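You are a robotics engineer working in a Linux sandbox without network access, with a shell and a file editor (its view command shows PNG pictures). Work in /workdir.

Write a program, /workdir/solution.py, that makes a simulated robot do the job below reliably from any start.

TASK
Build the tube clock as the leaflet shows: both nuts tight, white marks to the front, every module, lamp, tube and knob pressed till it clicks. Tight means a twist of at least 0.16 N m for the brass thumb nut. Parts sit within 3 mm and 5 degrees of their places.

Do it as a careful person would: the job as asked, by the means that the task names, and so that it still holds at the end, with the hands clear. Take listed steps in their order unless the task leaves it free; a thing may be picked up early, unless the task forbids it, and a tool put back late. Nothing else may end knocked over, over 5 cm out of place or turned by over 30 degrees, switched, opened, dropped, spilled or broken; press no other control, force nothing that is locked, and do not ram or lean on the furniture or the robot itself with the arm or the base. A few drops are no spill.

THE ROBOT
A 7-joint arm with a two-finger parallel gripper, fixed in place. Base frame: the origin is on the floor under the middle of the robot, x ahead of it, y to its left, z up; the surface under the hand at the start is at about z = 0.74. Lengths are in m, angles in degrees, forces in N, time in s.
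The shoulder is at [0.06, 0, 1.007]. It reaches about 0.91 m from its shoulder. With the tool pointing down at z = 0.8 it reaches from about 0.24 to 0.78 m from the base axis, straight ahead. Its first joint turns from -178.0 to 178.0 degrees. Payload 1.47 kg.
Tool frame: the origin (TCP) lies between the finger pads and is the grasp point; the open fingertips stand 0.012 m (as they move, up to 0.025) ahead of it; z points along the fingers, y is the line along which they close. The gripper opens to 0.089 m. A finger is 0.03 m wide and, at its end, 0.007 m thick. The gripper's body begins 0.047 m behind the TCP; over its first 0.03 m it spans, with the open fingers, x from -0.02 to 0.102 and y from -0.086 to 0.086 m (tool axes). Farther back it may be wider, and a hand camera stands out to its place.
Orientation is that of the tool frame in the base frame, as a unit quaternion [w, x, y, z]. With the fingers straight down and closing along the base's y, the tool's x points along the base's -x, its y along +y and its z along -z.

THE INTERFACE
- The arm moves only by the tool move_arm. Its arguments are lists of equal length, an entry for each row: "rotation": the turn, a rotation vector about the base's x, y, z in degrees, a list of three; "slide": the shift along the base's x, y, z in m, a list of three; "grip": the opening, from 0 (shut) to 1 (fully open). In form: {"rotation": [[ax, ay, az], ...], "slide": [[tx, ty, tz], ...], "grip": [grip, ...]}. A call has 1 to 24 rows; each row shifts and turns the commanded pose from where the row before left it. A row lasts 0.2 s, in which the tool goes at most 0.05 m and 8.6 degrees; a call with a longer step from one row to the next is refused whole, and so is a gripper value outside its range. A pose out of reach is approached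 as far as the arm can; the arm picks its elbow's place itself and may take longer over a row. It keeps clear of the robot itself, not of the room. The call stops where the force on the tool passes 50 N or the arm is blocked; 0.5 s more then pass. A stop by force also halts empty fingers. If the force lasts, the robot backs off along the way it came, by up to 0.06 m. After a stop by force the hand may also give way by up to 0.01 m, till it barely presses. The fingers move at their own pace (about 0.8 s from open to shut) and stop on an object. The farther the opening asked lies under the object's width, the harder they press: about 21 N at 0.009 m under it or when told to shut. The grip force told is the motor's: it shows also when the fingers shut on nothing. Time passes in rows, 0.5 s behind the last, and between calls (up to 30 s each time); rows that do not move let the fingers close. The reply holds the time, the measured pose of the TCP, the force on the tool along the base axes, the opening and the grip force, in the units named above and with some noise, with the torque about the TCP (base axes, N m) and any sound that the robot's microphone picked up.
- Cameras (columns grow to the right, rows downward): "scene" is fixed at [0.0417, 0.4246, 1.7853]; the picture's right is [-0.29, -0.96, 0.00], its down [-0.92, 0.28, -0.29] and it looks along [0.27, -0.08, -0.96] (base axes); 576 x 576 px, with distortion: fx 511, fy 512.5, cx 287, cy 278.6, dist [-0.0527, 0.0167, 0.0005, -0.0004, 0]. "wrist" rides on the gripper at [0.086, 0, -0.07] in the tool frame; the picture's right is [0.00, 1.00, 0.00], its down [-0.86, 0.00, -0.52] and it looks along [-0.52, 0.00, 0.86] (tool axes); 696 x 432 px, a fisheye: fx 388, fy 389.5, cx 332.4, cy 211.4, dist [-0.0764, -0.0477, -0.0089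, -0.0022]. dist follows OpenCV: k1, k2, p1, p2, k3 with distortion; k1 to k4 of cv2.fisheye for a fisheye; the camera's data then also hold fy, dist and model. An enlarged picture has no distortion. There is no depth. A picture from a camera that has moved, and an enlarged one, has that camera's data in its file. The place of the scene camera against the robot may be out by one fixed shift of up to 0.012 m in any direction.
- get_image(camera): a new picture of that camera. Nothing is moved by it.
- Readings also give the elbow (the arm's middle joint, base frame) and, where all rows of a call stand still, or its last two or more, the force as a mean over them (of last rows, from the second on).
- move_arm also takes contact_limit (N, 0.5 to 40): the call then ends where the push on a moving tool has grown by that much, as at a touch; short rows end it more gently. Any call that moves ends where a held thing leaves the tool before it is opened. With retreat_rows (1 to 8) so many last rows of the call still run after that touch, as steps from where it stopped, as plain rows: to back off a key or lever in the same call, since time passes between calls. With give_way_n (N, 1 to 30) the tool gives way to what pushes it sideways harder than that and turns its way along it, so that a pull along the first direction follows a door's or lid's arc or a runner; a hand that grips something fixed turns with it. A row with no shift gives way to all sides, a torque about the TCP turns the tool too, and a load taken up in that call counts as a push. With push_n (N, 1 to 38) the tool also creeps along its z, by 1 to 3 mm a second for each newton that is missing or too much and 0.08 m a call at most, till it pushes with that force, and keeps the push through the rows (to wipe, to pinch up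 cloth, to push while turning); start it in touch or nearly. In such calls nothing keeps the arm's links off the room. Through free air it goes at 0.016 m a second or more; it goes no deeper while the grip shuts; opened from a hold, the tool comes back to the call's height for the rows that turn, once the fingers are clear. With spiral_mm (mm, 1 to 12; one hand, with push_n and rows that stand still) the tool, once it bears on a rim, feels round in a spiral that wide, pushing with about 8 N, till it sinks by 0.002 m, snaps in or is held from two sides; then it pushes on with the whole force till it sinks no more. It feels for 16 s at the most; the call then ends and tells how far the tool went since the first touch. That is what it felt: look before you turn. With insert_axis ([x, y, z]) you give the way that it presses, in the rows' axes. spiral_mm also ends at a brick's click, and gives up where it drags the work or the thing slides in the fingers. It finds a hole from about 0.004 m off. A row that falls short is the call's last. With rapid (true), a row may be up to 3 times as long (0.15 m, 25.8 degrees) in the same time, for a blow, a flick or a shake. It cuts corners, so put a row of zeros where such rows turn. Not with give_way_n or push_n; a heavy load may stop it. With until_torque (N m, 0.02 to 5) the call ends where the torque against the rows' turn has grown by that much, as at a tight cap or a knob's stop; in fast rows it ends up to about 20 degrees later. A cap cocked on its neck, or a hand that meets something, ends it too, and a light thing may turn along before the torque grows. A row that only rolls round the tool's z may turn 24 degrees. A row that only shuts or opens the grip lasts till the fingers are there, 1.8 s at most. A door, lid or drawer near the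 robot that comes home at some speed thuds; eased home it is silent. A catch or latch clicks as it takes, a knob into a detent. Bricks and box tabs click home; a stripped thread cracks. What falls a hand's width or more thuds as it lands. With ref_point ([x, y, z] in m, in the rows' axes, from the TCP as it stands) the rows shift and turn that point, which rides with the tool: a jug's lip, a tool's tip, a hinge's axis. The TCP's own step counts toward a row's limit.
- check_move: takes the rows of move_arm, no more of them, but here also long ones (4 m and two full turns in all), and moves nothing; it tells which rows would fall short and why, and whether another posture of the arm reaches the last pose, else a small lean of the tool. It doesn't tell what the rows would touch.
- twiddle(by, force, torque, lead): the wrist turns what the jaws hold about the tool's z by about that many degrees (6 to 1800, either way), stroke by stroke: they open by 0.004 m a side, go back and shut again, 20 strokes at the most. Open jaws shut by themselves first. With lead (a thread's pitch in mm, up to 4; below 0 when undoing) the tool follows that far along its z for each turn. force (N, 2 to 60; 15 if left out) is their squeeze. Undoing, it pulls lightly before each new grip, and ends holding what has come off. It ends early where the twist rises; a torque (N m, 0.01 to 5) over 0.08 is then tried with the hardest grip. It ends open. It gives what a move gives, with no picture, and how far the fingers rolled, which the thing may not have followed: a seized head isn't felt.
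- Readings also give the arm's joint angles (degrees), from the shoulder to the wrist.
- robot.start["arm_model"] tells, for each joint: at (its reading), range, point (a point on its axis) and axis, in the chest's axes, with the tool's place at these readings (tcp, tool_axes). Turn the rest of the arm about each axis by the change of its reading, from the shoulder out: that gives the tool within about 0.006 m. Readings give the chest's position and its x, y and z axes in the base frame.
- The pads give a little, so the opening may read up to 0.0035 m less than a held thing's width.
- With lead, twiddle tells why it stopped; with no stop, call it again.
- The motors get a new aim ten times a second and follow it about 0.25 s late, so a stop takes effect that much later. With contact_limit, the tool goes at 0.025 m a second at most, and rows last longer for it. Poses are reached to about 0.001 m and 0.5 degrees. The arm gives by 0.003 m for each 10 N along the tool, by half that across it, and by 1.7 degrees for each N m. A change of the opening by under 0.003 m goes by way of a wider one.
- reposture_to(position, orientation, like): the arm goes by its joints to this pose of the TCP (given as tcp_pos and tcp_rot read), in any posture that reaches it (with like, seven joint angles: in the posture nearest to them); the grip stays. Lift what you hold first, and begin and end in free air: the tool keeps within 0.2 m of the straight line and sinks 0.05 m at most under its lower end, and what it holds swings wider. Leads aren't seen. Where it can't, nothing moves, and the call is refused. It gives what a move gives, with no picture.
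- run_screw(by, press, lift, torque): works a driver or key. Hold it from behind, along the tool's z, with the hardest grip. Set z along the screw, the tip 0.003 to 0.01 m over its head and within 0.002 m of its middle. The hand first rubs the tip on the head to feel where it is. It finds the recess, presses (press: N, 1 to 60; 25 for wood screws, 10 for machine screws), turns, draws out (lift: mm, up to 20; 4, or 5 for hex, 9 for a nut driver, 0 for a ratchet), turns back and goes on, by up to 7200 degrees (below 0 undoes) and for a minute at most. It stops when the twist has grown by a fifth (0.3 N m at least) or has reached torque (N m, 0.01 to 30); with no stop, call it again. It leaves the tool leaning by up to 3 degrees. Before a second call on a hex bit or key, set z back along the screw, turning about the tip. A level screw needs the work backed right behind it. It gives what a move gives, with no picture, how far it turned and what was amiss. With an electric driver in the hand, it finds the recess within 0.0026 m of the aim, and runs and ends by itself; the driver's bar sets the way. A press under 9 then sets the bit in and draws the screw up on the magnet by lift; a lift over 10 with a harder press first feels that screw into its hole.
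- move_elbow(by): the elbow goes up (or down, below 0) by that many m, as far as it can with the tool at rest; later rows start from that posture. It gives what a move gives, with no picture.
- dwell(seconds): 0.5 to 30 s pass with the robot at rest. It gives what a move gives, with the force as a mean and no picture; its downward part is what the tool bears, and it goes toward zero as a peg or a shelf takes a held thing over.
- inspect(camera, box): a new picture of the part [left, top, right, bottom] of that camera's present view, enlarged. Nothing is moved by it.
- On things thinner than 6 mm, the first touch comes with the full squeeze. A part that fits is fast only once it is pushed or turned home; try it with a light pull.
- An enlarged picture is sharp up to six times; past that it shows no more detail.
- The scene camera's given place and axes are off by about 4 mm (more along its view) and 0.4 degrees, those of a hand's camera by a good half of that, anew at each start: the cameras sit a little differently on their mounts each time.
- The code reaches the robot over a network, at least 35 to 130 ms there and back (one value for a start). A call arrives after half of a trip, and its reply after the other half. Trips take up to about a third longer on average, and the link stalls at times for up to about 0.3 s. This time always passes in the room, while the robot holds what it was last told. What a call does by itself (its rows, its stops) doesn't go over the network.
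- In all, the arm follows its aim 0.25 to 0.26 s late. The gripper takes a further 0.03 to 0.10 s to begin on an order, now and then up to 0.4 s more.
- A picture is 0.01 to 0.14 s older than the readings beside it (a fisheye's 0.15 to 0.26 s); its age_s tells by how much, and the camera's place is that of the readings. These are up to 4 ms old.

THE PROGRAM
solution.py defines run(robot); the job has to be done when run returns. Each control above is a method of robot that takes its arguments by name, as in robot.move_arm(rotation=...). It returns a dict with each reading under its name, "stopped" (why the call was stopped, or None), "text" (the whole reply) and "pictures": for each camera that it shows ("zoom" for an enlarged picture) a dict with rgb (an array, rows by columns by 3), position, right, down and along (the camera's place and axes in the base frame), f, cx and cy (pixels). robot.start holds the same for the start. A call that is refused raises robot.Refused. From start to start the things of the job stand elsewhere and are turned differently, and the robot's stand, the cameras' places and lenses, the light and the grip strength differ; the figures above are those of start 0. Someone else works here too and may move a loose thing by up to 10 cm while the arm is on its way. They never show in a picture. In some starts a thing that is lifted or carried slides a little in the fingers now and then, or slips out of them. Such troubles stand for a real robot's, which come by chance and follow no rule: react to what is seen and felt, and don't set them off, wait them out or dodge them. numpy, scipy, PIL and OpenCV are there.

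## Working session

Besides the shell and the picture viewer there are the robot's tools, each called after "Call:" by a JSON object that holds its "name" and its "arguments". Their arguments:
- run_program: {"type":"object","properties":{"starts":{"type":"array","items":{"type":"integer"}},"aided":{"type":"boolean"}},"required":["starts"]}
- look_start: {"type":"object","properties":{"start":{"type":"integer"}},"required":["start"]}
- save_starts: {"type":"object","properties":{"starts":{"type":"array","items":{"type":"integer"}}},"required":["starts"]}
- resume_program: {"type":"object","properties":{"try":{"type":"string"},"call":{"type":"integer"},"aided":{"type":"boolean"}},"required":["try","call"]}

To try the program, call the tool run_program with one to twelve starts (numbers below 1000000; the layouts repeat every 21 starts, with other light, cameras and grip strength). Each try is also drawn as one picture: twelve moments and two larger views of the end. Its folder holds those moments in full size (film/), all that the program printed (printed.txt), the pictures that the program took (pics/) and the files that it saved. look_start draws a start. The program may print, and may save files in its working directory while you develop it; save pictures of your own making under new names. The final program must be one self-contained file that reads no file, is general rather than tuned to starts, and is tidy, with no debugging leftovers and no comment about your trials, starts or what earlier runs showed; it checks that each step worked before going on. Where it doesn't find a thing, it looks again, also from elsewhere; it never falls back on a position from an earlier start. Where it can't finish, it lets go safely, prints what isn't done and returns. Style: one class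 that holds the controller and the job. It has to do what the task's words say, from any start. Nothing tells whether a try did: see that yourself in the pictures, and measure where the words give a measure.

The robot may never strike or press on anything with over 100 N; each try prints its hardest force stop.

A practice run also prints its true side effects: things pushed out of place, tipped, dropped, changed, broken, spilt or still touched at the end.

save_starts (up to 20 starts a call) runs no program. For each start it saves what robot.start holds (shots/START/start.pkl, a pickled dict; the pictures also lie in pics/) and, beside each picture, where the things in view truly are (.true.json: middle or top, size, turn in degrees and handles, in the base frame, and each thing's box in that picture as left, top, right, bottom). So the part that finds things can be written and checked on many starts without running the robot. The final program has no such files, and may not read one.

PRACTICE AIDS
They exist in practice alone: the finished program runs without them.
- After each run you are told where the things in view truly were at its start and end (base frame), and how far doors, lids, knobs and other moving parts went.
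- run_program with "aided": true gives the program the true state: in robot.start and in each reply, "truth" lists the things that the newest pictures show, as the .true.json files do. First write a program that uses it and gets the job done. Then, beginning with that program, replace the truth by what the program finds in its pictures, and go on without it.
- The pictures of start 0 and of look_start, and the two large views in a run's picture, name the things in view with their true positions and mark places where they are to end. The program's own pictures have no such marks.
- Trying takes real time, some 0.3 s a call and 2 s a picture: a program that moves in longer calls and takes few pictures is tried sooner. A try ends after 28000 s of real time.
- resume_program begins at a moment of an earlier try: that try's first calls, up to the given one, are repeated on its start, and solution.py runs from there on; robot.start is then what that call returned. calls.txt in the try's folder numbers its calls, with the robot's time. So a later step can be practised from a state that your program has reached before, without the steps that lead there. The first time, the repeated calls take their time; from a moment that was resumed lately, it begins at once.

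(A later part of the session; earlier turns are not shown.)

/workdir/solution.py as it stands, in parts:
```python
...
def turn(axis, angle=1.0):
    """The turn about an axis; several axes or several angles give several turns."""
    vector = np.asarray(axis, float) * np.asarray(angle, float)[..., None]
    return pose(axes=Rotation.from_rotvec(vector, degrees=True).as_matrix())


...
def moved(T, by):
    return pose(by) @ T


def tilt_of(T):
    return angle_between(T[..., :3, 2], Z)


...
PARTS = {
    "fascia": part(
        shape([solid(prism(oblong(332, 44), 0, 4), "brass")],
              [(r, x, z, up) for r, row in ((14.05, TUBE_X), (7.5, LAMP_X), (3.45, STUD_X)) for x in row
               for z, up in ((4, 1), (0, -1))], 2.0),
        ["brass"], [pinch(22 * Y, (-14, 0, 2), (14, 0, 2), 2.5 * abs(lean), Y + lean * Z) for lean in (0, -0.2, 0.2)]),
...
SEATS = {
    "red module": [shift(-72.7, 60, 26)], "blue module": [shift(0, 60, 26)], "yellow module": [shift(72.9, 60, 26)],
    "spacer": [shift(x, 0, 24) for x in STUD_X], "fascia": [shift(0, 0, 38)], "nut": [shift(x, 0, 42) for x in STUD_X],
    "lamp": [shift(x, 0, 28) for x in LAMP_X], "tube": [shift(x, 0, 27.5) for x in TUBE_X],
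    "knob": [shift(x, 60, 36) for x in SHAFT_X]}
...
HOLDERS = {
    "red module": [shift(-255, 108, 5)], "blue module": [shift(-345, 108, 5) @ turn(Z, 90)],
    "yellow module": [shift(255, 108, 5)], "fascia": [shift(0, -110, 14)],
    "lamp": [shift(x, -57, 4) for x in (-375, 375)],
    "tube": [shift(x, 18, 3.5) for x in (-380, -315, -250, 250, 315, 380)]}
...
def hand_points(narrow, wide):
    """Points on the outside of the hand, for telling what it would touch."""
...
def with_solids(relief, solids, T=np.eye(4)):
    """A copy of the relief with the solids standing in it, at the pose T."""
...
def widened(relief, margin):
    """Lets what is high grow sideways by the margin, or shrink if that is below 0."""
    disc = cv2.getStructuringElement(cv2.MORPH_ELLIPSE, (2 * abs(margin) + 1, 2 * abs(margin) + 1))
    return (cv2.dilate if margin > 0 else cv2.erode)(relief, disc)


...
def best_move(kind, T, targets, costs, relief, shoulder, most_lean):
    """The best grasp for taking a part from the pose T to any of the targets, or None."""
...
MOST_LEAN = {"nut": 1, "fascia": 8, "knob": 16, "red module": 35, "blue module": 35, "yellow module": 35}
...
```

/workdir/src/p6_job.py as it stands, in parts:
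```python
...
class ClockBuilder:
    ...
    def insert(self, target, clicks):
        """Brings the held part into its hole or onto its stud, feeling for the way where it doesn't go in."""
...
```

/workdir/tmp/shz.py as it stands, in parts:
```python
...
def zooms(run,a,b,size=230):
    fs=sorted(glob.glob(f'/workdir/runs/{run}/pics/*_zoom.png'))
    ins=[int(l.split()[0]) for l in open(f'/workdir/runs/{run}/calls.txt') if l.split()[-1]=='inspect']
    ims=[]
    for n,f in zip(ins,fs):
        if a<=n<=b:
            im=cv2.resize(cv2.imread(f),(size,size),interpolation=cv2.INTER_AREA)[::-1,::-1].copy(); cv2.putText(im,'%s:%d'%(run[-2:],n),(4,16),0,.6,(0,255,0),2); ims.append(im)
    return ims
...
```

```bash
cd /workdir && cat > tmp/cmp_plan.py <<'EOF'
import importlib.util, numpy as np, time
def load(p,n):
    s=importlib.util.spec_from_file_location(n,p); m=importlib.util.module_from_spec(s); s.loader.exec_module(m); return m
A=load('/workdir/tmp/final_038.py','a'); B=load('/workdir/solution.py','b')
print(A.hand_points(20,33).shape, B.hand_points(20,33).shape, B.hand_points(0,0).shape, B.hand_points(20,33).dtype, A.hand_points(20,33).dtype)
for M in (A,B):
    t0=time.time(); out=[]
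    sh=np.array([-330.,-330.,250.])
    ground=M.BARE_KIT
    for kind in M.SEATS:
        for seat in M.SEATS[kind]:
            part=M.PARTS[kind]
            H=M.HOLDERS.get(kind)
            T=H[0] if H else M.moved(part.rests[np.argmin(M.tilt_of(part.rests))], np.array([-150,-80,0.]))
            seats=seat@M.turn(M.Z,[0] if part.keyed else range(0,360,15 if part.is_round else 180))
            mv=M.best_move(kind,T,np.array(seats),np.zeros(len(seats)),M.widened(ground,2),sh,M.MOST_LEAN.get(kind,23))
            out.append((kind, None if mv is None else round(float(mv.cost),2)))
            ground=M.with_solids(ground,part.solids,seat)
    print(out, round(time.time()-t0,1))
EOF
timeout 300 python tmp/cmp_plan.py
```

```text
(2150, 3) (2198, 3) (2000, 3) float64 float64
[('red module', 1.06), ('blue module', 1.64), ('yellow module', 3.03), ('spacer', 1.46), ('spacer', 1.46), ('fascia', 0.08), ('nut', 0.13), ('nut', 0.13), ('lamp', 1.49), ('lamp', 1.46), ('tube', 0.11), ('tube', 0.2), ('tube', 0.19), ('tube', 0.19), ('tube', 0.19), ('tube', 0.19), ('knob', 1.1), ('knob', 1.1)] 74.8
[('red module', 1.06), ('blue module', 1.64), ('yellow module', 3.03), ('spacer', 1.46), ('spacer', 1.46), ('fascia', 0.08), ('nut', 0.13), ('nut', 0.13), ('lamp', 1.49), ('lamp', 1.46), ('tube', 0.11), ('tube', 0.2), ('tube', 0.19), ('tube', 0.19), ('tube', 0.19), ('tube', 0.19), ('knob', 1.1), ('knob', 1.1)] 70.8
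```

Call:
{"name": "run_program", "arguments": {"starts": [107,114,77,78,79,80,81,82,83,85], "aided": false}}

```text
start 107: the program ran to its end; ended at 1167 s after 530 calls; force stops 0; side effects: none; picture: runs/039_start107/film.png
truly, at the start (base frame, m): brass spacer middle [0.324, 0.584, 0.759], turned 1.0 degrees; brass spacer middle [0.161, 0.618, 0.759], turned -174.0 degrees; gold fascia middle [0.135, 0.302, 0.752], turned 136.0 degrees; brass thumb nut middle [0.334, 0.163, 0.76], turned -155.0 degrees; brass thumb nut middle [0.38, 0.137, 0.76], turned 20.0 degrees; digit tube middle [0.088, 0.612, 0.793], turned -45.0 degrees; digit tube middle [0.042, 0.658, 0.793], turned -10.0 degrees; digit tube middle [-0.004, 0.704, 0.793], turned -95.0 degrees; digit tube middle [0.442, 0.258, 0.793], turned -25.0 degrees; digit tube middle [0.488, 0.212, 0.793], turned -115.0 degrees; digit tube middle [0.534, 0.166, 0.793], turned -45.0 degrees; colon lamp middle [-0.053, 0.647, 0.787], turned -45.0 degrees; colon lamp middle [0.477, 0.117, 0.787], turned -45.0 degrees; red power module middle [0.148, 0.679, 0.768], turned -45.0 degrees; blue timer module middle [0.085, 0.742, 0.766], turned 45.0 degrees; yellow receiver module middle [0.509, 0.318, 0.767], turned -45.0 degrees
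truly, at the end (base frame, m): gold fascia middle [0.252, 0.423, 0.792], turned 135.0 degrees; brass thumb nut middle [0.36, 0.314, 0.802], turned 92.0 degrees; brass thumb nut middle [0.145, 0.529, 0.802], turned -35.0 degrees; digit tube middle [0.171, 0.502, 0.817], turned -45.0 degrees; digit tube middle [0.197, 0.477, 0.817], turned -45.0 degrees; digit tube middle [0.239, 0.434, 0.817], turned -45.0 degrees; digit tube middle [0.333, 0.341, 0.817], turned -45.0 degrees; digit tube middle [0.307, 0.367, 0.817], turned -45.0 degrees; digit tube middle [0.265, 0.409, 0.817], turned -45.0 degrees; colon lamp middle [0.218, 0.456, 0.811], turned -46.0 degrees; colon lamp middle [0.286, 0.388, 0.811], turned -41.0 degrees; red power module middle [0.244, 0.515, 0.79], turned -44.0 degrees; blue timer module middle [0.294, 0.464, 0.787], turned -45.0 degrees; yellow receiver module middle [0.345, 0.413, 0.788], turned -45.0 degrees; cream setting knob middle [0.392, 0.367, 0.797], turned -23.0 degrees; cream setting knob middle [0.197, 0.562, 0.797], turned 9.0 degrees
The clock is built.

start 114: the program ran to its end; ended at 1088 s after 512 calls; force stops 0; side effects: none; picture: runs/039_start114/film.png
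truly, at the start (base frame, m): brass spacer middle [0.052, 0.504, 0.747], turned -47.0 degrees; brass spacer middle [0.141, 0.499, 0.759], turned 35.0 degrees; gold fascia middle [0.316, 0.344, 0.768], turned -45.0 degrees; brass thumb nut middle [0.498, 0.147, 0.76], turned -88.0 degrees; brass thumb nut middle [0.537, 0.127, 0.76], turned -45.0 degrees; digit tube middle [0.23, 0.612, 0.793], turned -45.0 degrees; digit tube middle [0.184, 0.658, 0.793], turned -10.0 degrees; digit tube middle [0.138, 0.704, 0.793], turned -95.0 degrees; digit tube middle [0.583, 0.258, 0.793], turned -25.0 degrees; digit tube middle [0.629, 0.212, 0.793], turned -115.0 degrees; digit tube middle [0.675, 0.166, 0.793], turned -45.0 degrees; colon lamp middle [0.088, 0.647, 0.787], turned -45.0 degrees; colon lamp middle [0.619, 0.117, 0.787], turned -45.0 degrees; red power module middle [0.29, 0.679, 0.768], turned -45.0 degrees; blue timer module middle [0.226, 0.743, 0.766], turned 45.0 degrees; yellow receiver module middle [0.65, 0.318, 0.767], turned -45.0 degrees
truly, at the end (base frame, m): gold fascia middle [0.395, 0.423, 0.792], turned -45.0 degrees; brass thumb nut middle [0.501, 0.315, 0.802], turned -108.0 degrees; brass thumb nut middle [0.286, 0.53, 0.802], turned -119.0 degrees; digit tube middle [0.313, 0.503, 0.817], turned -45.0 degrees; digit tube middle [0.339, 0.477, 0.817], turned -45.0 degrees; digit tube middle [0.381, 0.435, 0.817], turned -45.0 degrees; digit tube middle [0.475, 0.342, 0.817], turned -44.0 degrees; digit tube middle [0.449, 0.367, 0.817], turned -45.0 degrees; digit tube middle [0.407, 0.41, 0.817], turned -45.0 degrees; colon lamp middle [0.36, 0.456, 0.811], turned -45.0 degrees; colon lamp middle [0.428, 0.388, 0.811], turned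 -44.0 degrees; red power module middle [0.385, 0.516, 0.791], turned -45.0 degrees; blue timer module middle [0.436, 0.465, 0.788], turned -45.0 degrees; yellow receiver module middle [0.487, 0.414, 0.788], turned -45.0 degrees; cream setting knob middle [0.534, 0.367, 0.797], turned -28.0 degrees; cream setting knob middle [0.339, 0.562, 0.797], turned 151.0 degrees
The clock is built.

start 77: the program ran to its end; ended at 1028 s after 484 calls; force stops 0; side effects: none; picture: runs/039_start77/film.png
truly, at the start (base frame, m): brass spacer middle [0.134, 0.438, 0.747], turned 122.0 degrees; brass spacer middle [0.078, 0.554, 0.759], turned -99.0 degrees; gold fascia middle [0.245, 0.415, 0.768], turned -45.0 degrees; brass thumb nut middle [0.424, 0.24, 0.76], turned -45.0 degrees; brass thumb nut middle [0.462, 0.177, 0.76], turned -144.0 degrees; digit tube middle [0.159, 0.682, 0.793], turned -45.0 degrees; digit tube middle [0.113, 0.728, 0.793], turned -10.0 degrees; digit tube middle [0.067, 0.774, 0.793], turned -95.0 degrees; digit tube middle [0.513, 0.329, 0.793], turned -25.0 degrees; digit tube middle [0.559, 0.283, 0.793], turned -115.0 degrees; digit tube middle [0.605, 0.237, 0.793], turned -45.0 degrees; colon lamp middle [0.018, 0.718, 0.787], turned -45.0 degrees; colon lamp middle [0.548, 0.187, 0.787], turned -45.0 degrees; red power module middle [0.219, 0.75, 0.768], turned -45.0 degrees; blue timer module middle [0.155, 0.813, 0.766], turned 45.0 degrees; yellow receiver module middle [0.58, 0.389, 0.767], turned -45.0 degrees
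truly, at the end (base frame, m): gold fascia middle [0.323, 0.493, 0.792], turned -45.0 degrees; brass thumb nut middle [0.431, 0.385, 0.802], turned -150.0 degrees; brass thumb nut middle [0.216, 0.6, 0.802], turned 115.0 degrees; digit tube middle [0.243, 0.573, 0.817], turned -44.0 degrees; digit tube middle [0.268, 0.548, 0.817], turned -45.0 degrees; digit tube middle [0.311, 0.505, 0.817], turned -45.0 degrees; digit tube middle [0.404, 0.412, 0.817], turned -45.0 degrees; digit tube middle [0.378, 0.437, 0.817], turned -44.0 degrees; digit tube middle [0.336, 0.48, 0.817], turned -45.0 degrees; colon lamp middle [0.289, 0.527, 0.811], turned -44.0 degrees; colon lamp middle [0.357, 0.459, 0.811], turned -44.0 degrees; red power module middle [0.315, 0.586, 0.79], turned -45.0 degrees; blue timer module middle [0.366, 0.535, 0.787], turned -45.0 degrees; yellow receiver module middle [0.417, 0.484, 0.788], turned -46.0 degrees; cream setting knob middle [0.463, 0.437, 0.797], turned 83.0 degrees; cream setting knob middle [0.268, 0.633, 0.797], turned 1.0 degrees
The clock is built.

start 78: the program ran to its end; ended at 1309 s after 586 calls; force stops 0; side effects: none; picture: runs/039_start78/film.png
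truly, at the start (base frame, m): brass spacer middle [0.178, 0.328, 0.747], turned 23.0 degrees; brass spacer middle [0.025, 0.673, 0.759], turned 115.0 degrees; gold fascia middle [0.21, 0.38, 0.768], turned -45.0 degrees; brass thumb nut middle [0.389, 0.205, 0.76], turned -45.0 degrees; brass thumb nut middle [0.419, 0.172, 0.76], turned -86.0 degrees; digit tube middle [0.124, 0.647, 0.793], turned -45.0 degrees; digit tube middle [0.078, 0.693, 0.793], turned -10.0 degrees; digit tube middle [-0.053, 0.748, 0.753], turned 136.0 degrees; digit tube middle [0.421, 0.23, 0.765], turned 93.0 degrees; digit tube middle [0.523, 0.248, 0.793], turned -115.0 degrees; digit tube middle [0.569, 0.202, 0.793], turned -45.0 degrees; colon lamp middle [-0.02, 0.671, 0.787], turned -40.0 degrees; colon lamp middle [0.513, 0.152, 0.787], turned -45.0 degrees; red power module middle [0.184, 0.714, 0.768], turned -45.0 degrees; blue timer module middle [0.12, 0.778, 0.766], turned 45.0 degrees; yellow receiver module middle [0.544, 0.354, 0.767], turned -45.0 degrees
truly, at the end (base frame, m): gold fascia middle [0.288, 0.457, 0.792], turned -45.0 degrees; brass thumb nut middle [0.395, 0.35, 0.802], turned -131.0 degrees; brass thumb nut middle [0.18, 0.565, 0.802], turned -115.0 degrees; digit tube middle [0.207, 0.538, 0.817], turned -45.0 degrees; digit tube middle [0.232, 0.513, 0.817], turned -45.0 degrees; digit tube middle [0.275, 0.47, 0.817], turned -45.0 degrees; digit tube middle [0.368, 0.377, 0.817], turned -45.0 degrees; digit tube middle [0.343, 0.402, 0.817], turned -45.0 degrees; digit tube middle [0.3, 0.445, 0.817], turned -45.0 degrees; colon lamp middle [0.254, 0.491, 0.811], turned -46.0 degrees; colon lamp middle [0.322, 0.424, 0.811], turned -44.0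 degrees; red power module middle [0.279, 0.551, 0.79], turned -44.0 degrees; blue timer module middle [0.33, 0.5, 0.787], turned -44.0 degrees; yellow receiver module middle [0.381, 0.449, 0.788], turned -45.0 degrees; cream setting knob middle [0.428, 0.403, 0.797], turned -31.0 degrees; cream setting knob middle [0.232, 0.597, 0.797], turned 5.0 degrees
The clock is built.

start 79: the program ran to its end; ended at 1348 s after 615 calls; force stops 0; side effects: none; picture: runs/039_start79/film.png
truly, at the start (base frame, m): brass spacer middle [0.002, 0.562, 0.747], turned 136.0 degrees; brass spacer middle [0.394, 0.612, 0.759], turned -81.0 degrees; gold fascia middle [0.316, 0.344, 0.768], turned -45.0 degrees; brass thumb nut middle [0.495, 0.17, 0.76], turned -45.0 degrees; brass thumb nut middle [0.537, 0.127, 0.76], turned -45.0 degrees; digit tube middle [0.23, 0.612, 0.793], turned -45.0 degrees; digit tube middle [0.247, 0.685, 0.765], turned -45.0 degrees; digit tube middle [0.138, 0.704, 0.793], turned -95.0 degrees; digit tube middle [0.583, 0.258, 0.793], turned -25.0 degrees; digit tube middle [0.629, 0.212, 0.793], turned -115.0 degrees; digit tube middle [0.675, 0.166, 0.793], turned -45.0 degrees; colon lamp middle [0.088, 0.647, 0.787], turned -45.0 degrees; colon lamp middle [0.619, 0.117, 0.787], turned -45.0 degrees; red power module middle [0.29, 0.679, 0.768], turned -44.0 degrees; blue timer module middle [0.226, 0.743, 0.766], turned 44.0 degrees; yellow receiver module middle [0.675, 0.319, 0.762], turned -81.0 degrees
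truly, at the end (base frame, m): gold fascia middle [0.394, 0.423, 0.792], turned -45.0 degrees; brass thumb nut middle [0.501, 0.315, 0.802], turned -158.0 degrees; brass thumb nut middle [0.287, 0.53, 0.802], turned -175.0 degrees; digit tube middle [0.313, 0.503, 0.817], turned -45.0 degrees; digit tube middle [0.339, 0.478, 0.817], turned -45.0 degrees; digit tube middle [0.381, 0.435, 0.817], turned -46.0 degrees; digit tube middle [0.475, 0.342, 0.817], turned -46.0 degrees; digit tube middle [0.449, 0.367, 0.817], turned -46.0 degrees; digit tube middle [0.407, 0.41, 0.817], turned -45.0 degrees; colon lamp middle [0.36, 0.456, 0.811], turned -46.0 degrees; colon lamp middle [0.428, 0.389, 0.811], turned -44.0 degrees; red power module middle [0.385, 0.516, 0.79], turned -45.0 degrees; blue timer module middle [0.436, 0.465, 0.787], turned -45.0 degrees; yellow receiver module middle [0.487, 0.414, 0.788], turned -45.0 degrees; cream setting knob middle [0.534, 0.367, 0.797], turned -21.0 degrees; cream setting knob middle [0.339, 0.563, 0.797], turned -77.0 degrees
Trying again: the spacer is no longer where it was.
The clock is built.

start 80: the program ran to its end; ended at 1052 s after 483 calls; force stops 0; side effects: none; picture: runs/039_start80/film.png
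truly, at the start (base frame, m): brass spacer middle [0.292, 0.678, 0.759], turned -77.0 degrees; brass spacer middle [0.171, 0.683, 0.759], turned -137.0 degrees; gold fascia middle [0.316, 0.274, 0.768], turned -45.0 degrees; brass thumb nut middle [0.495, 0.099, 0.76], turned -45.0 degrees; brass thumb nut middle [0.537, 0.057, 0.76], turned -45.0 degrees; digit tube middle [0.23, 0.541, 0.793], turned -45.0 degrees; digit tube middle [0.184, 0.587, 0.793], turned -10.0 degrees; digit tube middle [0.138, 0.633, 0.793], turned -95.0 degrees; digit tube middle [0.583, 0.187, 0.793], turned -25.0 degrees; digit tube middle [0.629, 0.142, 0.793], turned -115.0 degrees; digit tube middle [0.675, 0.096, 0.793], turned -45.0 degrees; colon lamp middle [0.088, 0.576, 0.787], turned -45.0 degrees; colon lamp middle [0.619, 0.046, 0.787], turned -45.0 degrees; red power module middle [0.29, 0.608, 0.768], turned -45.0 degrees; blue timer module middle [0.226, 0.672, 0.766], turned 45.0 degrees; yellow receiver module middle [0.65, 0.248, 0.767], turned -45.0 degrees
truly, at the end (base frame, m): gold fascia middle [0.393, 0.351, 0.792], turned -45.0 degrees; brass thumb nut middle [0.501, 0.243, 0.802], turned 168.0 degrees; brass thumb nut middle [0.286, 0.458, 0.802], turned -103.0 degrees; digit tube middle [0.313, 0.431, 0.817], turned -45.0 degrees; digit tube middle [0.338, 0.406, 0.817], turned -45.0 degrees; digit tube middle [0.381, 0.364, 0.817], turned -44.0 degrees; digit tube middle [0.474, 0.27, 0.817], turned -45.0 degrees; digit tube middle [0.449, 0.296, 0.817], turned -45.0 degrees; digit tube middle [0.406, 0.338, 0.817], turned -45.0 degrees; colon lamp middle [0.36, 0.385, 0.811], turned -45.0 degrees; colon lamp middle [0.428, 0.317, 0.811], turned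 -44.0 degrees; red power module middle [0.385, 0.444, 0.79], turned -45.0 degrees; blue timer module middle [0.436, 0.393, 0.787], turned -44.0 degrees; yellow receiver module middle [0.487, 0.342, 0.788], turned -44.0 degrees; cream setting knob middle [0.534, 0.296, 0.797], turned -83.0 degrees; cream setting knob middle [0.338, 0.491, 0.797], turned -171.0 degrees
The clock is built.

start 81: the program ran to its end; ended at 1251 s after 572 calls; force stops 0; side effects: none; picture: runs/039_start81/film.png
truly, at the start (base frame, m): brass spacer middle [0.025, 0.689, 0.759], turned -51.0 degrees; brass spacer middle [0.354, 0.624, 0.759], turned 136.0 degrees; gold fascia middle [0.245, 0.344, 0.768], turned -45.0 degrees; brass thumb nut middle [0.424, 0.17, 0.76], turned -45.0 degrees; brass thumb nut middle [0.467, 0.127, 0.76], turned -45.0 degrees; digit tube middle [0.159, 0.612, 0.793], turned -45.0 degrees; digit tube middle [0.113, 0.658, 0.793], turned -10.0 degrees; digit tube middle [0.067, 0.704, 0.793], turned -95.0 degrees; digit tube middle [0.513, 0.258, 0.793], turned -25.0 degrees; digit tube middle [0.559, 0.212, 0.793], turned -115.0 degrees; digit tube middle [0.605, 0.166, 0.793], turned -45.0 degrees; colon lamp middle [0.018, 0.647, 0.787], turned -45.0 degrees; colon lamp middle [0.548, 0.117, 0.787], turned -45.0 degrees; red power module middle [0.23, 0.692, 0.764], turned -45.0 degrees; blue timer module middle [0.155, 0.742, 0.766], turned 45.0 degrees; yellow receiver module middle [0.58, 0.318, 0.767], turned -45.0 degrees
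truly, at the end (base frame, m): gold fascia middle [0.323, 0.422, 0.792], turned -45.0 degrees; brass thumb nut middle [0.43, 0.315, 0.802], turned 174.0 degrees; brass thumb nut middle [0.215, 0.53, 0.802], turned -111.0 degrees; digit tube middle [0.242, 0.503, 0.817], turned -45.0 degrees; digit tube middle [0.268, 0.477, 0.817], turned -45.0 degrees; digit tube middle [0.31, 0.435, 0.817], turned -45.0 degrees; digit tube middle [0.403, 0.342, 0.817], turned -45.0 degrees; digit tube middle [0.378, 0.367, 0.817], turned -45.0 degrees; digit tube middle [0.335, 0.41, 0.817], turned -44.0 degrees; colon lamp middle [0.289, 0.456, 0.811], turned -45.0 degrees; colon lamp middle [0.357, 0.388, 0.811], turned -44.0 degrees; red power module middle [0.314, 0.516, 0.79], turned -45.0 degrees; blue timer module middle [0.365, 0.465, 0.787], turned -45.0 degrees; yellow receiver module middle [0.416, 0.414, 0.788], turned -45.0 degrees; cream setting knob middle [0.463, 0.367, 0.797], turned -149.0 degrees; cream setting knob middle [0.268, 0.562, 0.797], turned 11.0 degrees
Trying again: the spacer has slipped.
Trying again: the spacer is no longer where it was.
Trying again: the fascia has slipped.
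The clock is built.

start 82: the program ran to its end; ended at 1107 s after 520 calls; force stops 1, the hardest at 50 N; side effects: none; picture: runs/039_start82/film.png
truly, at the start (base frame, m): brass spacer middle [0.054, 0.499, 0.759], turned 21.0 degrees; brass spacer middle [-0.02, 0.608, 0.759], turned 107.0 degrees; gold fascia middle [0.281, 0.309, 0.768], turned -45.0 degrees; brass thumb nut middle [0.457, 0.111, 0.76], turned -136.0 degrees; brass thumb nut middle [0.502, 0.092, 0.76], turned -45.0 degrees; digit tube middle [0.194, 0.576, 0.793], turned -45.0 degrees; digit tube middle [0.105, 0.579, 0.765], turned -50.0 degrees; digit tube middle [0.103, 0.668, 0.793], turned -95.0 degrees; digit tube middle [0.548, 0.223, 0.793], turned -25.0 degrees; digit tube middle [0.594, 0.177, 0.793], turned -115.0 degrees; digit tube middle [0.64, 0.131, 0.793], turned -45.0 degrees; colon lamp middle [0.053, 0.612, 0.787], turned -45.0 degrees; colon lamp middle [0.583, 0.081, 0.787], turned -45.0 degrees; red power module middle [0.255, 0.643, 0.768], turned -45.0 degrees; blue timer module middle [0.191, 0.707, 0.766], turned 45.0 degrees; yellow receiver module middle [0.612, 0.26, 0.762], turned -26.0 degrees
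truly, at the end (base frame, m): gold fascia middle [0.359, 0.386, 0.792], turned -45.0 degrees; brass thumb nut middle [0.466, 0.279, 0.802], turned 72.0 degrees; brass thumb nut middle [0.251, 0.494, 0.802], turned -107.0 degrees; digit tube middle [0.278, 0.467, 0.817], turned -45.0 degrees; digit tube middle [0.303, 0.441, 0.817], turned -45.0 degrees; digit tube middle [0.346, 0.399, 0.817], turned -44.0 degrees; digit tube middle [0.439, 0.306, 0.817], turned -45.0 degrees; digit tube middle [0.414, 0.331, 0.817], turned -45.0 degrees; digit tube middle [0.371, 0.374, 0.817], turned -45.0 degrees; colon lamp middle [0.325, 0.42, 0.811], turned -45.0 degrees; colon lamp middle [0.393, 0.353, 0.811], turned -44.0 degrees; red power module middle [0.35, 0.48, 0.79], turned -44.0 degrees; blue timer module middle [0.401, 0.429, 0.787], turned -45.0 degrees; yellow receiver module middle [0.452, 0.378, 0.788], turned -45.0 degrees; cream setting knob middle [0.499, 0.332, 0.797], turned -42.0 degrees; cream setting knob middle [0.303, 0.526, 0.797], turned 5.0 degrees
Trying again: the fingers didn't close on the blue module.
The clock is built.

start 83: the program ran to its end; ended at 1256 s after 562 calls; force stops 0; side effects: none; picture: runs/039_start83/film.png
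truly, at the start (base frame, m): brass spacer middle [0.016, 0.759, 0.759], turned 75.0 degrees; brass spacer middle [-0.13, 0.545, 0.747], turned -129.0 degrees; gold fascia middle [0.175, 0.344, 0.768], turned -45.0 degrees; brass thumb nut middle [0.354, 0.17, 0.76], turned -45.0 degrees; brass thumb nut middle [0.396, 0.127, 0.76], turned -45.0 degrees; digit tube middle [0.088, 0.612, 0.793], turned -45.0 degrees; digit tube middle [0.042, 0.658, 0.793], turned -10.0 degrees; digit tube middle [-0.004, 0.704, 0.793], turned -95.0 degrees; digit tube middle [0.442, 0.258, 0.793], turned -25.0 degrees; digit tube middle [0.488, 0.212, 0.793], turned -115.0 degrees; digit tube middle [0.491, 0.128, 0.774], turned -131.0 degrees; colon lamp middle [-0.053, 0.647, 0.787], turned -45.0 degrees; colon lamp middle [0.448, 0.097, 0.762], turned -55.0 degrees; red power module middle [0.148, 0.679, 0.768], turned -45.0 degrees; blue timer module middle [0.085, 0.742, 0.766], turned 45.0 degrees; yellow receiver module middle [0.509, 0.318, 0.767], turned -45.0 degrees
truly, at the end (base frame, m): gold fascia middle [0.253, 0.422, 0.792], turned -45.0 degrees; brass thumb nut middle [0.36, 0.315, 0.802], turned -148.0 degrees; brass thumb nut middle [0.145, 0.53, 0.802], turned -106.0 degrees; digit tube middle [0.172, 0.503, 0.817], turned -45.0 degrees; digit tube middle [0.197, 0.478, 0.817], turned -45.0 degrees; digit tube middle [0.24, 0.435, 0.817], turned -46.0 degrees; digit tube middle [0.333, 0.342, 0.817], turned -45.0 degrees; digit tube middle [0.307, 0.367, 0.817], turned -45.0 degrees; digit tube middle [0.265, 0.41, 0.817], turned -45.0 degrees; colon lamp middle [0.219, 0.457, 0.811], turned -45.0 degrees; colon lamp middle [0.286, 0.389, 0.811], turned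 -46.0 degrees; red power module middle [0.244, 0.516, 0.79], turned -45.0 degrees; blue timer module middle [0.295, 0.465, 0.787], turned -45.0 degrees; yellow receiver module middle [0.346, 0.414, 0.788], turned -45.0 degrees; cream setting knob middle [0.392, 0.367, 0.797], turned 39.0 degrees; cream setting knob middle [0.197, 0.563, 0.797], turned 1.0 degrees
The clock is built.

start 85: the program ran to its end; ended at 1074 s after 510 calls; force stops 0; side effects: none; picture: runs/039_start85/film.png
truly, at the start (base frame, m): brass spacer middle [0.873, -0.155, 0.747], turned 172.0 degrees; brass spacer middle [0.687, 0.142, 0.759], turned 179.0 degrees; gold fascia middle [0.415, -0.175, 0.768], turned -135.0 degrees; brass thumb nut middle [0.24, -0.354, 0.76], turned -135.0 degrees; brass thumb nut middle [0.198, -0.396, 0.76], turned -135.0 degrees; digit tube middle [0.682, -0.088, 0.793], turned -135.0 degrees; digit tube middle [0.728, -0.042, 0.793], turned -100.0 degrees; digit tube middle [0.774, 0.004, 0.793], turned 175.0 degrees; digit tube middle [0.329, -0.442, 0.793], turned -115.0 degrees; digit tube middle [0.283, -0.488, 0.793], turned 155.0 degrees; digit tube middle [0.237, -0.534, 0.793], turned -135.0 degrees; colon lamp middle [0.718, 0.053, 0.787], turned -135.0 degrees; colon lamp middle [0.187, -0.477, 0.787], turned -135.0 degrees; red power module middle [0.75, -0.148, 0.768], turned -135.0 degrees; blue timer module middle [0.816, -0.112, 0.761], turned 11.0 degrees; yellow receiver module middle [0.389, -0.509, 0.767], turned -135.0 degrees
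truly, at the end (base frame, m): brass spacer middle [0.384, -0.359, 0.783], turned 165.0 degrees; gold fascia middle [0.492, -0.252, 0.792], turned -135.0 degrees; brass thumb nut middle [0.385, -0.36, 0.802], turned 122.0 degrees; brass thumb nut middle [0.6, -0.145, 0.802], turned 158.0 degrees; digit tube middle [0.573, -0.172, 0.817], turned -135.0 degrees; digit tube middle [0.548, -0.197, 0.817], turned -135.0 degrees; digit tube middle [0.505, -0.24, 0.817], turned -135.0 degrees; digit tube middle [0.412, -0.333, 0.817], turned -135.0 degrees; digit tube middle [0.437, -0.307, 0.817], turned -135.0 degrees; digit tube middle [0.48, -0.265, 0.817], turned -135.0 degrees; colon lamp middle [0.526, -0.218, 0.811], turned -136.0 degrees; colon lamp middle [0.459, -0.286, 0.811], turned -136.0 degrees; red power module middle [0.586, -0.244, 0.79], turned -135.0 degrees; blue timer module middle [0.535, -0.295, 0.787], turned -134.0 degrees; yellow receiver module middle [0.484, -0.346, 0.788], turned -135.0 degrees; cream setting knob middle [0.437, -0.392, 0.797], turned -117.0 degrees
The clock is built.
```

View /workdir/runs/039_start85/film.png

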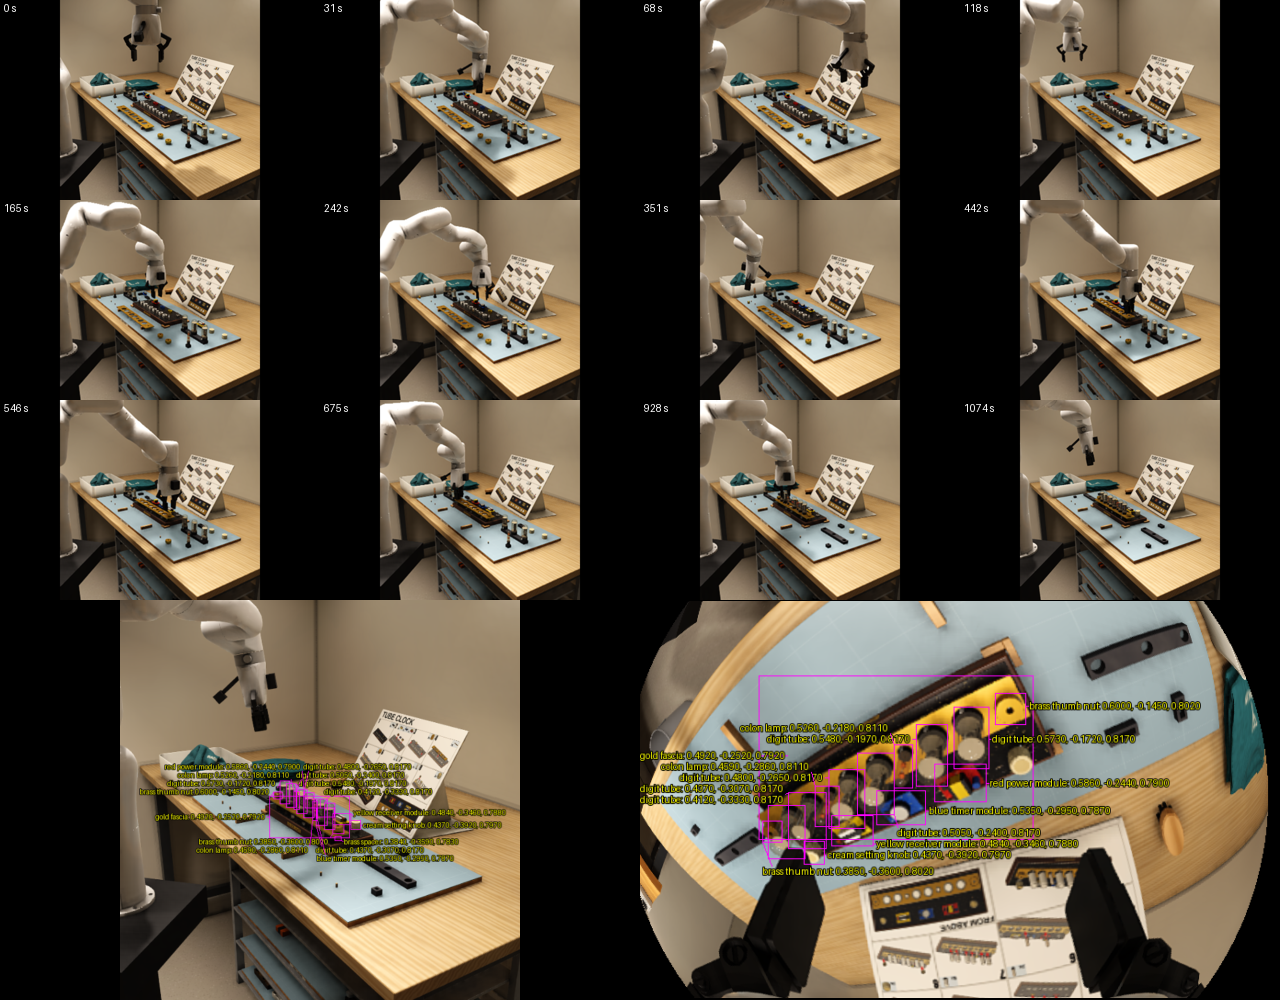

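```bash
cd /workdir && ls runs/039_start82 && cat runs/039_start82/printed.txt && head -c 600 runs/039_start82/calls.txt; echo; grep -n -i "force\|stop" runs/039_start82/calls.txt | head -40; cat tmp/shz.py; ls runs/039_start85/pics | tail -6
```

```text
calls.txt
film
film.png
pics
printed.txt
solution.py
Trying again: the fingers didn't close on the blue module.
The clock is built.
1 11.1 s move_arm
2 14.8 s move_arm
3 14.9 s inspect
4 18.7 s move_arm
5 18.7 s inspect
6 23.1 s move_arm
7 23.2 s inspect
8 26.9 s move_arm
9 27.0 s inspect
10 30.9 s move_arm
11 31.0 s inspect
12 34.3 s move_arm
13 34.4 s inspect
14 39.7 s move_arm
15 39.8 s inspect
16 40.9 s move_elbow
17 43.9 s move_arm
18 43.9 s inspect
19 45.2 s move_elbow
20 47.8 s move_arm
21 47.8 s inspect
22 50.6 s move_arm
23 50.6 s inspect
24 53.4 s move_arm
25 53.4 s inspect
26 56.2 s move_arm
27 56.2 s inspect
28 59.2 s move_arm
29 59.3 s inspect
30 62.0 s move_arm
31 62.1 s inspect
32 67.6 s move_arm
33 72.0 s m
import glob,cv2,numpy as np,os,sys
def zooms(run,a,b,size=230):
    fs=sorted(glob.glob(f'/workdir/runs/{run}/pics/*_zoom.png'))
    ins=[int(l.split()[0]) for l in open(f'/workdir/runs/{run}/calls.txt') if l.split()[-1]=='inspect']
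    ims=[]
    for n,f in zip(ins,fs):
        if a<=n<=b:
            im=cv2.resize(cv2.imread(f),(size,size),interpolation=cv2.INTER_AREA)[::-1,::-1].copy(); cv2.putText(im,'%s:%d'%(run[-2:],n),(4,16),0,.6,(0,255,0),2); ims.append(im)
    return ims
if __name__=='__main__':
    A=sys.argv[1:]; ims=sum([zooms(A[i],int(A[i+1]),int(A[i+2])) for i in range(0,len(A),3)],[])[:35]
    while len(ims)%7: ims.append(ims[0]*0)
    cv2.imwrite('/workdir/tmp/a.png',np.vstack([np.hstack(ims[i:i+7]) for i in range(0,len(ims),7)]))
546_zoom.json
546_zoom.png
554_zoom.json
554_zoom.png
557_zoom.json
557_zoom.png
```

```bash
cd /workdir && grep -v "move_arm$\|inspect$" runs/039_start82/calls.txt | head -40; sed -n 50,150p runs/039_start82/calls.txt | tr '\n' ';'; python tmp/shz.py 039_start82 50 170
```

```text
16 40.9 s move_elbow
19 45.2 s move_elbow
45 87.5 s move_elbow
55 141.2 s move_elbow
81 201.0 s move_elbow
194 475.9 s move_elbow
259 593.8 s twiddle
330 724.2 s twiddle
354 776.5 s move_elbow
404 874.7 s move_elbow
447 953.7 s move_elbow
462 986.3 s move_elbow
50 125.6 s move_arm;51 125.7 s inspect;52 132.1 s move_arm;53 135.9 s move_arm;54 135.9 s inspect;55 141.2 s move_elbow;56 144.2 s move_arm;57 144.3 s inspect;58 145.6 s move_arm;59 146.9 s move_arm;60 148.1 s move_arm;61 149.1 s move_arm;62 150.7 s move_arm;63 156.2 s move_arm;64 158.7 s move_arm;65 158.8 s inspect;66 159.9 s move_arm;67 161.3 s move_arm;68 163.4 s move_arm;69 164.9 s move_arm;70 166.9 s move_arm;71 172.3 s move_arm;72 172.4 s inspect;73 190.7 s move_arm;74 192.7 s move_arm;75 192.8 s inspect;76 194.0 s move_arm;77 195.4 s move_arm;78 196.4 s move_arm;79 197.8 s move_arm;80 199.4 s move_arm;81 201.0 s move_elbow;82 203.8 s move_arm;83 203.8 s inspect;84 205.0 s move_arm;85 206.3 s move_arm;86 208.5 s move_arm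;87 217.4 s move_arm;88 218.4 s move_arm;89 220.0 s move_arm;90 225.7 s move_arm;91 227.4 s move_arm;92 227.5 s inspect;93 259.3 s move_arm;94 259.4 s inspect;95 260.5 s move_arm;96 261.9 s move_arm;97 262.9 s move_arm;98 264.7 s move_arm;99 266.0 s move_arm;100 267.8 s move_arm;101 273.3 s move_arm;102 273.4 s inspect;103 279.1 s move_arm;104 279.2 s inspect;105 280.6 s move_arm;106 282.0 s move_arm;107 283.3 s move_arm;108 284.3 s move_arm;109 286.0 s move_arm;110 290.7 s move_arm;111 290.8 s inspect;112 292.0 s move_arm;113 293.4 s move_arm;114 295.6 s move_arm;115 297.8 s move_arm;116 300.4 s move_arm;117 301.4 s move_arm;118 303.0 s move_arm;119 307.1 s move_arm;120 307.2 s inspect;121 314.2 s move_arm;122 318.0 s move_arm;123 318.1 s inspect;124 335.7 s move_arm;125 335.8 s inspect;126 336.9 s move_arm;127 338.3 s move_arm;128 339.2 s move_arm;129 340.4 s move_arm;130 342.0 s move_arm;131 345.6 s move_arm;132 345.6 s inspect;133 346.8 s move_arm;134 348.2 s move_arm;135 350.4 s move_arm;136 356.1 s move_arm;137 357.2 s move_arm;138 358.8 s move_arm;139 363.4 s move_arm;140 363.4 s inspect;141 372.8 s move_arm;142 372.9 s inspect;143 373.8 s move_arm;144 375.2 s move_arm;145 376.2 s move_arm;146 377.2 s move_arm;147 378.8 s move_arm;148 381.7 s move_arm;149 381.8 s inspect;150 382.7 s move_arm;
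```

View /workdir/runs/039_start82/film.png

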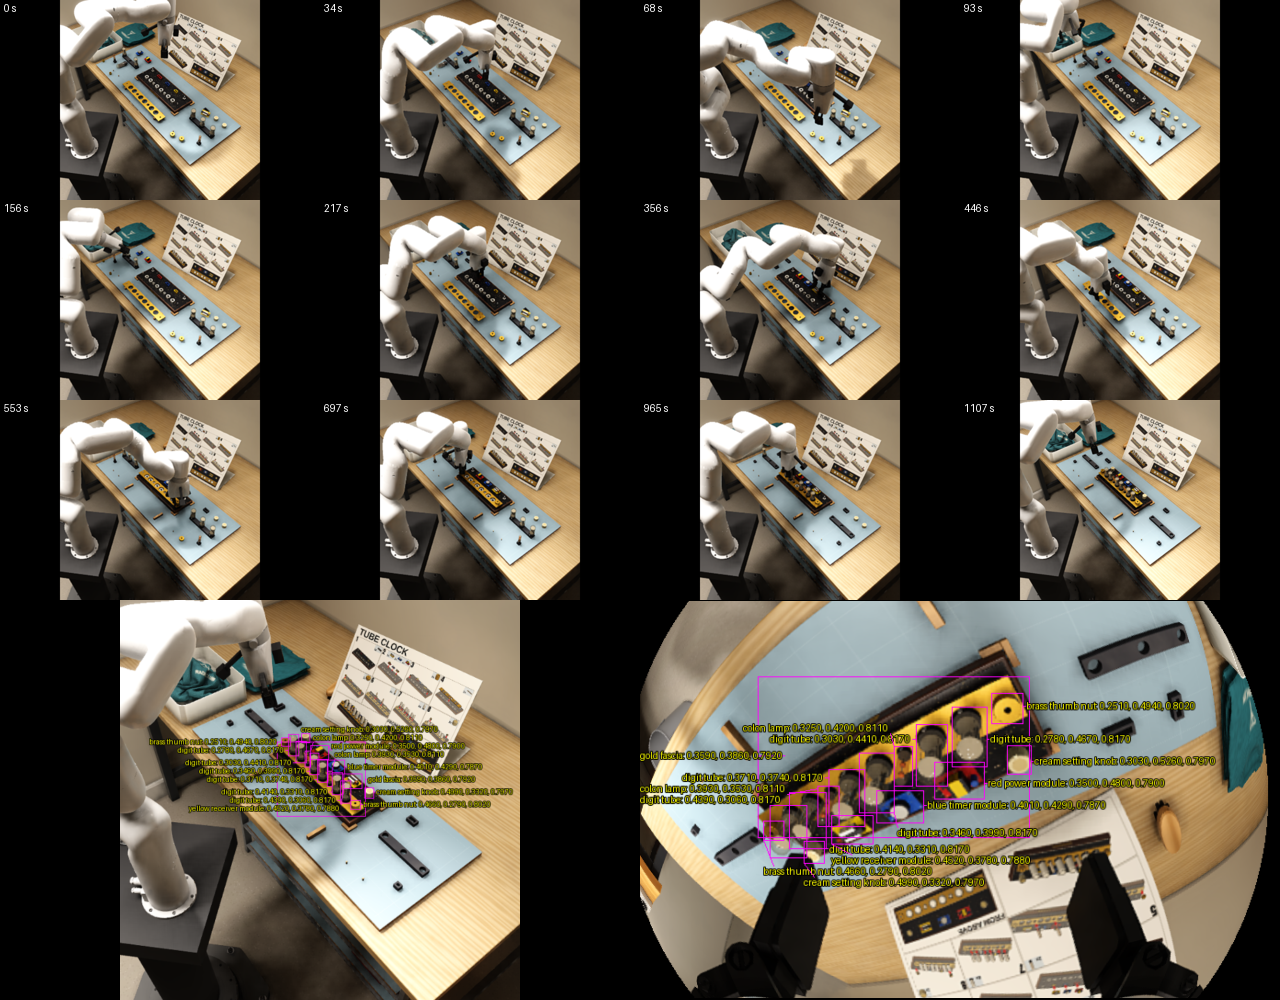

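```bash
cd /workdir && python - <<'EOF'
import sys; sys.path.insert(0,'tmp')
from shz import zooms
import cv2, numpy as np
ims=zooms('039_start82',92,112,420)
while len(ims)%3: ims.append(ims[0]*0)
cv2.imwrite('tmp/a.png',np.vstack([np.hstack(ims[i:i+3]) for i in range(0,len(ims),3)]))
EOF
cat dev_tail.py 2>/dev/null || cat src/dev_tail.py; cat mk.sh
```

```text
# ===== DEV =====
import pickle, time, os, traceback, glob
MAX_TROUBLES = 6
MAX_REAL = 2700
STOP_AFTER = None
np.set_printoptions(precision=1, suppress=True, linewidth=200)
Base = ClockBuilder
def pf(kind, T): return '%s %s tilt %.0f yaw %.0f' % (kind, middle_of(PARTS[kind], T), tilt_of(T), heading(T[:3, 0]))
class ClockBuilder(Base):
    def __init__(self, robot):
        self.ncall = 0; self.nview = 0; self.logf = open('log.txt', 'a'); self.t0 = time.time()
        if robot.start['clock'] < 1: super().__init__(robot)
        else:
            states = [pickle.load(open(f, 'rb')) for f in glob.glob('/workdir/tmp/resume*.pk')]
            vars(self).update(min(states, key=lambda s: length((s['kit'] @ s['aim'])[:3, 3] - 1000 * np.array(robot.start['tcp_pos'])))); self.robot, self.reply = robot, robot.start
            vars(self).setdefault('gap_made', False)
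            self.clutter = np.maximum(clutter_of(FLOOR > TABLE), 50)
            if self.bare is not None:
                if self.bare.ndim == 1: self.bare = np.unpackbits(self.bare)[:FLOOR.size].reshape(FLOOR.shape) > 0
                self.note_clutter()
        self.troubles = 0
    def log(self, *a): print('%4d %5.0f' % (self.ncall, self.reply['clock']), *a, file=self.logf, flush=True)
    def checkpoint(self):
        d = {k: v for k, v in vars(self).items() if k not in ('robot', 'logf', 'reply', 't0', 'clutter')}
        if d['bare'] is not None: d['bare'] = np.packbits(d['bare'])
        pickle.dump(d, open('state_%d.pk' % self.ncall, 'wb'))
    def call(self, control, **kw):
        self.ncall += 1
        if time.time() - self.t0 > MAX_REAL: self.troubles = 99; globals()['PATIENCE'] = 0
        try: return super().call(control, **kw)
        finally:
            r = self.reply; T = self.tool(); opt = {k: v for k, v in kw.items() if k not in ('rotation', 'slide', 'grip', 'insert_axis', 'position', 'orientation', 'like')}
            extra = {k[:14]: str(v)[:60] for k, v in r.items() if k not in ('stopped', 'text', 'clock', 'tcp_pos', 'tcp_rot', 'wrist_force', 'ft_torque', 'width', 'grip_force', 'joint angles', 'elbow', 'chest position', 'chest axes', 'pictures', 'truth', 'mean force') and not k.startswith('joints allow') and not k.startswith('stop')}
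            self.log('   .', control[:6], len(kw.get('slide', [])), opt or '', T[:3, 3], 'lean %.0f' % lean_of(T), 'F', np.array(r['wrist_force']) @ self.kit[:3, :3], 'Mz %.2f' % r['ft_torque'][2], 'w %.1f' % self.width(), 'q', np.round(r['joint angles']).astype(int), (r['stopped'] or '')[:60], extra or '',
                     ('part %s' % self.carried()[:3, 3]) if self.held else '')
    def look(self, point, size, without=None):
        self.ncall += 1; real = self.robot.inspect; got = {}
        class R:
            def inspect(_, **k): got['r'] = real(**k); return got['r']
        keep, self.robot = self.robot, R()
        try: v = super().look(point, size, without)
        finally: self.robot = keep
        v.name = self.ncall; self.truth = got['r'].get('truth', [])
        pickle.dump(dict(f=v.f, centre=v.centre, distance=v.distance, told=v.told, mount=v.mount, camera=v.camera, width=self.width(), tool=v.hand[0][1], mat=self.mat, kit=self.kit, eye=self.eye, point=point,
                         things=[(t.kind, t.T, t is without) for t in self.things], held=self.held and (self.held.kind, self.carried()), truth=self.truth), open('view_%d.pk' % self.ncall, 'wb'))
        near = sorted(self.truth, key=lambda t: length(apply(inv(self.kit), 1000 * np.array(t['centre'])) - point))[:1] if size < 380 and size != 300 else []
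        self.log('  look', np.array(point), size.__round__(), *['TRUE %s %s tilt %s yaw %.0f' % (t['name'][:14], apply(inv(self.kit), 1000 * np.array(t['centre'])), t['tilt'], wrap(t['yaw'] - heading(self.kit[:3, 0]))) for t in near])
        return v
    def locate_clock(self):
        super().locate_clock(); self.log('KIT', self.kit[:3, 3], '%.2f' % heading(self.kit[:3, 0]), 'eye', self.eye[:3, 3], turn_of(self.eye) * 10, 'mat', self.mat * 100); self.checkpoint()
    def add(self, find, views):
        self.log(' ADD', pf(find.kind, find.T), 'sup %.2f mark %.2f' % (find.support, find.mark)); super().add(find, views)
    def examine(self, thing):
        self.log(' EXAMINE', pf(thing.kind, thing.T)); v = super().examine(thing)
        self.log(' SEEN' if v else ' NOT SEEN', pf(thing.kind, thing.T), 'sup %.2f mark %.2f views %d' % (getattr(thing, 'support', 0), getattr(thing, 'mark', 0), len(v or []))); return v
    def plan(self, thing, *a):
        t = time.process_time(); m = super().plan(thing, *a)
        if m: G = thing.T @ m.grasp; H = m.target @ m.grasp
        self.log(' PLAN %.1fs' % (time.process_time() - t), *(['cost %.2f w %.0f gap %.1f' % (m.cost, m.grip.width, m.gap), 'tip', apply(m.grasp, finger_reach(m.grip.width) * Z), 'lean %.0f -> %.0f cam %.0f -> %.0f' % (lean_of(G), lean_of(H), heading(G[:3, 0]), heading(H[:3, 0])), 'to', pf(thing.kind, m.target)] if m else ['none'])); return m
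    def pick(self, thing, *a):
        super().pick(thing, *a); self.log(' PICKED', pf(thing.kind, thing.T))
    def check_hold(self):
        T = self.carried(); tool = self.tool(); super().check_hold(); F = self.carried(); D = inv(tool) @ F @ inv(T) @ tool
        self.log(' HOLD', pf(self.held.kind, T), 'by', (F - T)[:3, 3], turn_of(D), 'grip', self.reply['grip_force'])
    def sits(self, thing):
        ok = super().sits(thing); self.log(' SITS', ok); return ok
    def attempt(self, thing, seat=None):
        self.checkpoint(); self.log('ATTEMPT', thing.kind, None if seat is None else seat[:3, 3], 'real %.0f' % (time.time() - self.t0)); super().attempt(thing, seat)
        if self.troubles >= MAX_TROUBLES: raise Trouble('dev: too many troubles')
    def recover(self):
        self.troubles += 1; self.log('RECOVER', traceback.format_exc().strip().split('\n')[-1].split('Trouble')[-1]); super().recover()
    def build(self):
        if self.bare is None:
            if self.mat is None: self.locate_clock()
            self.survey()
        if STOP_AFTER == 'survey': return self.checkpoint()
        self.tidy()
        for attempt in range(2):
            for kind in SEATS: self.install(kind)
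            self.checkpoint()
            if self.review(): return
    def review(self):
        self.log('REVIEW'); keep = edge_support; sups = []
        def spy(*a):
            s = keep(*a)
            if a[-1] == 0.8 and len(a) == 5: sups.append('%s %.2f' % ([k for k in PARTS if PARTS[k] is a[1]][0][:4], s))
            return s
        globals()['edge_support'] = spy
        try: return super().review()
        finally: globals()['edge_support'] = keep; self.log(' SUPPORTS', *sups)
#!/bin/bash
cd /workdir/src; cat p0_math.py p1_shape.py p2_parts.py p2b_hand.py p3_fit.py p4_find.py p4b_kit.py p5_plan.py p6_job.py $1 > ../solution.py; cd ..; python -c "import solution" && wc -l solution.py
```

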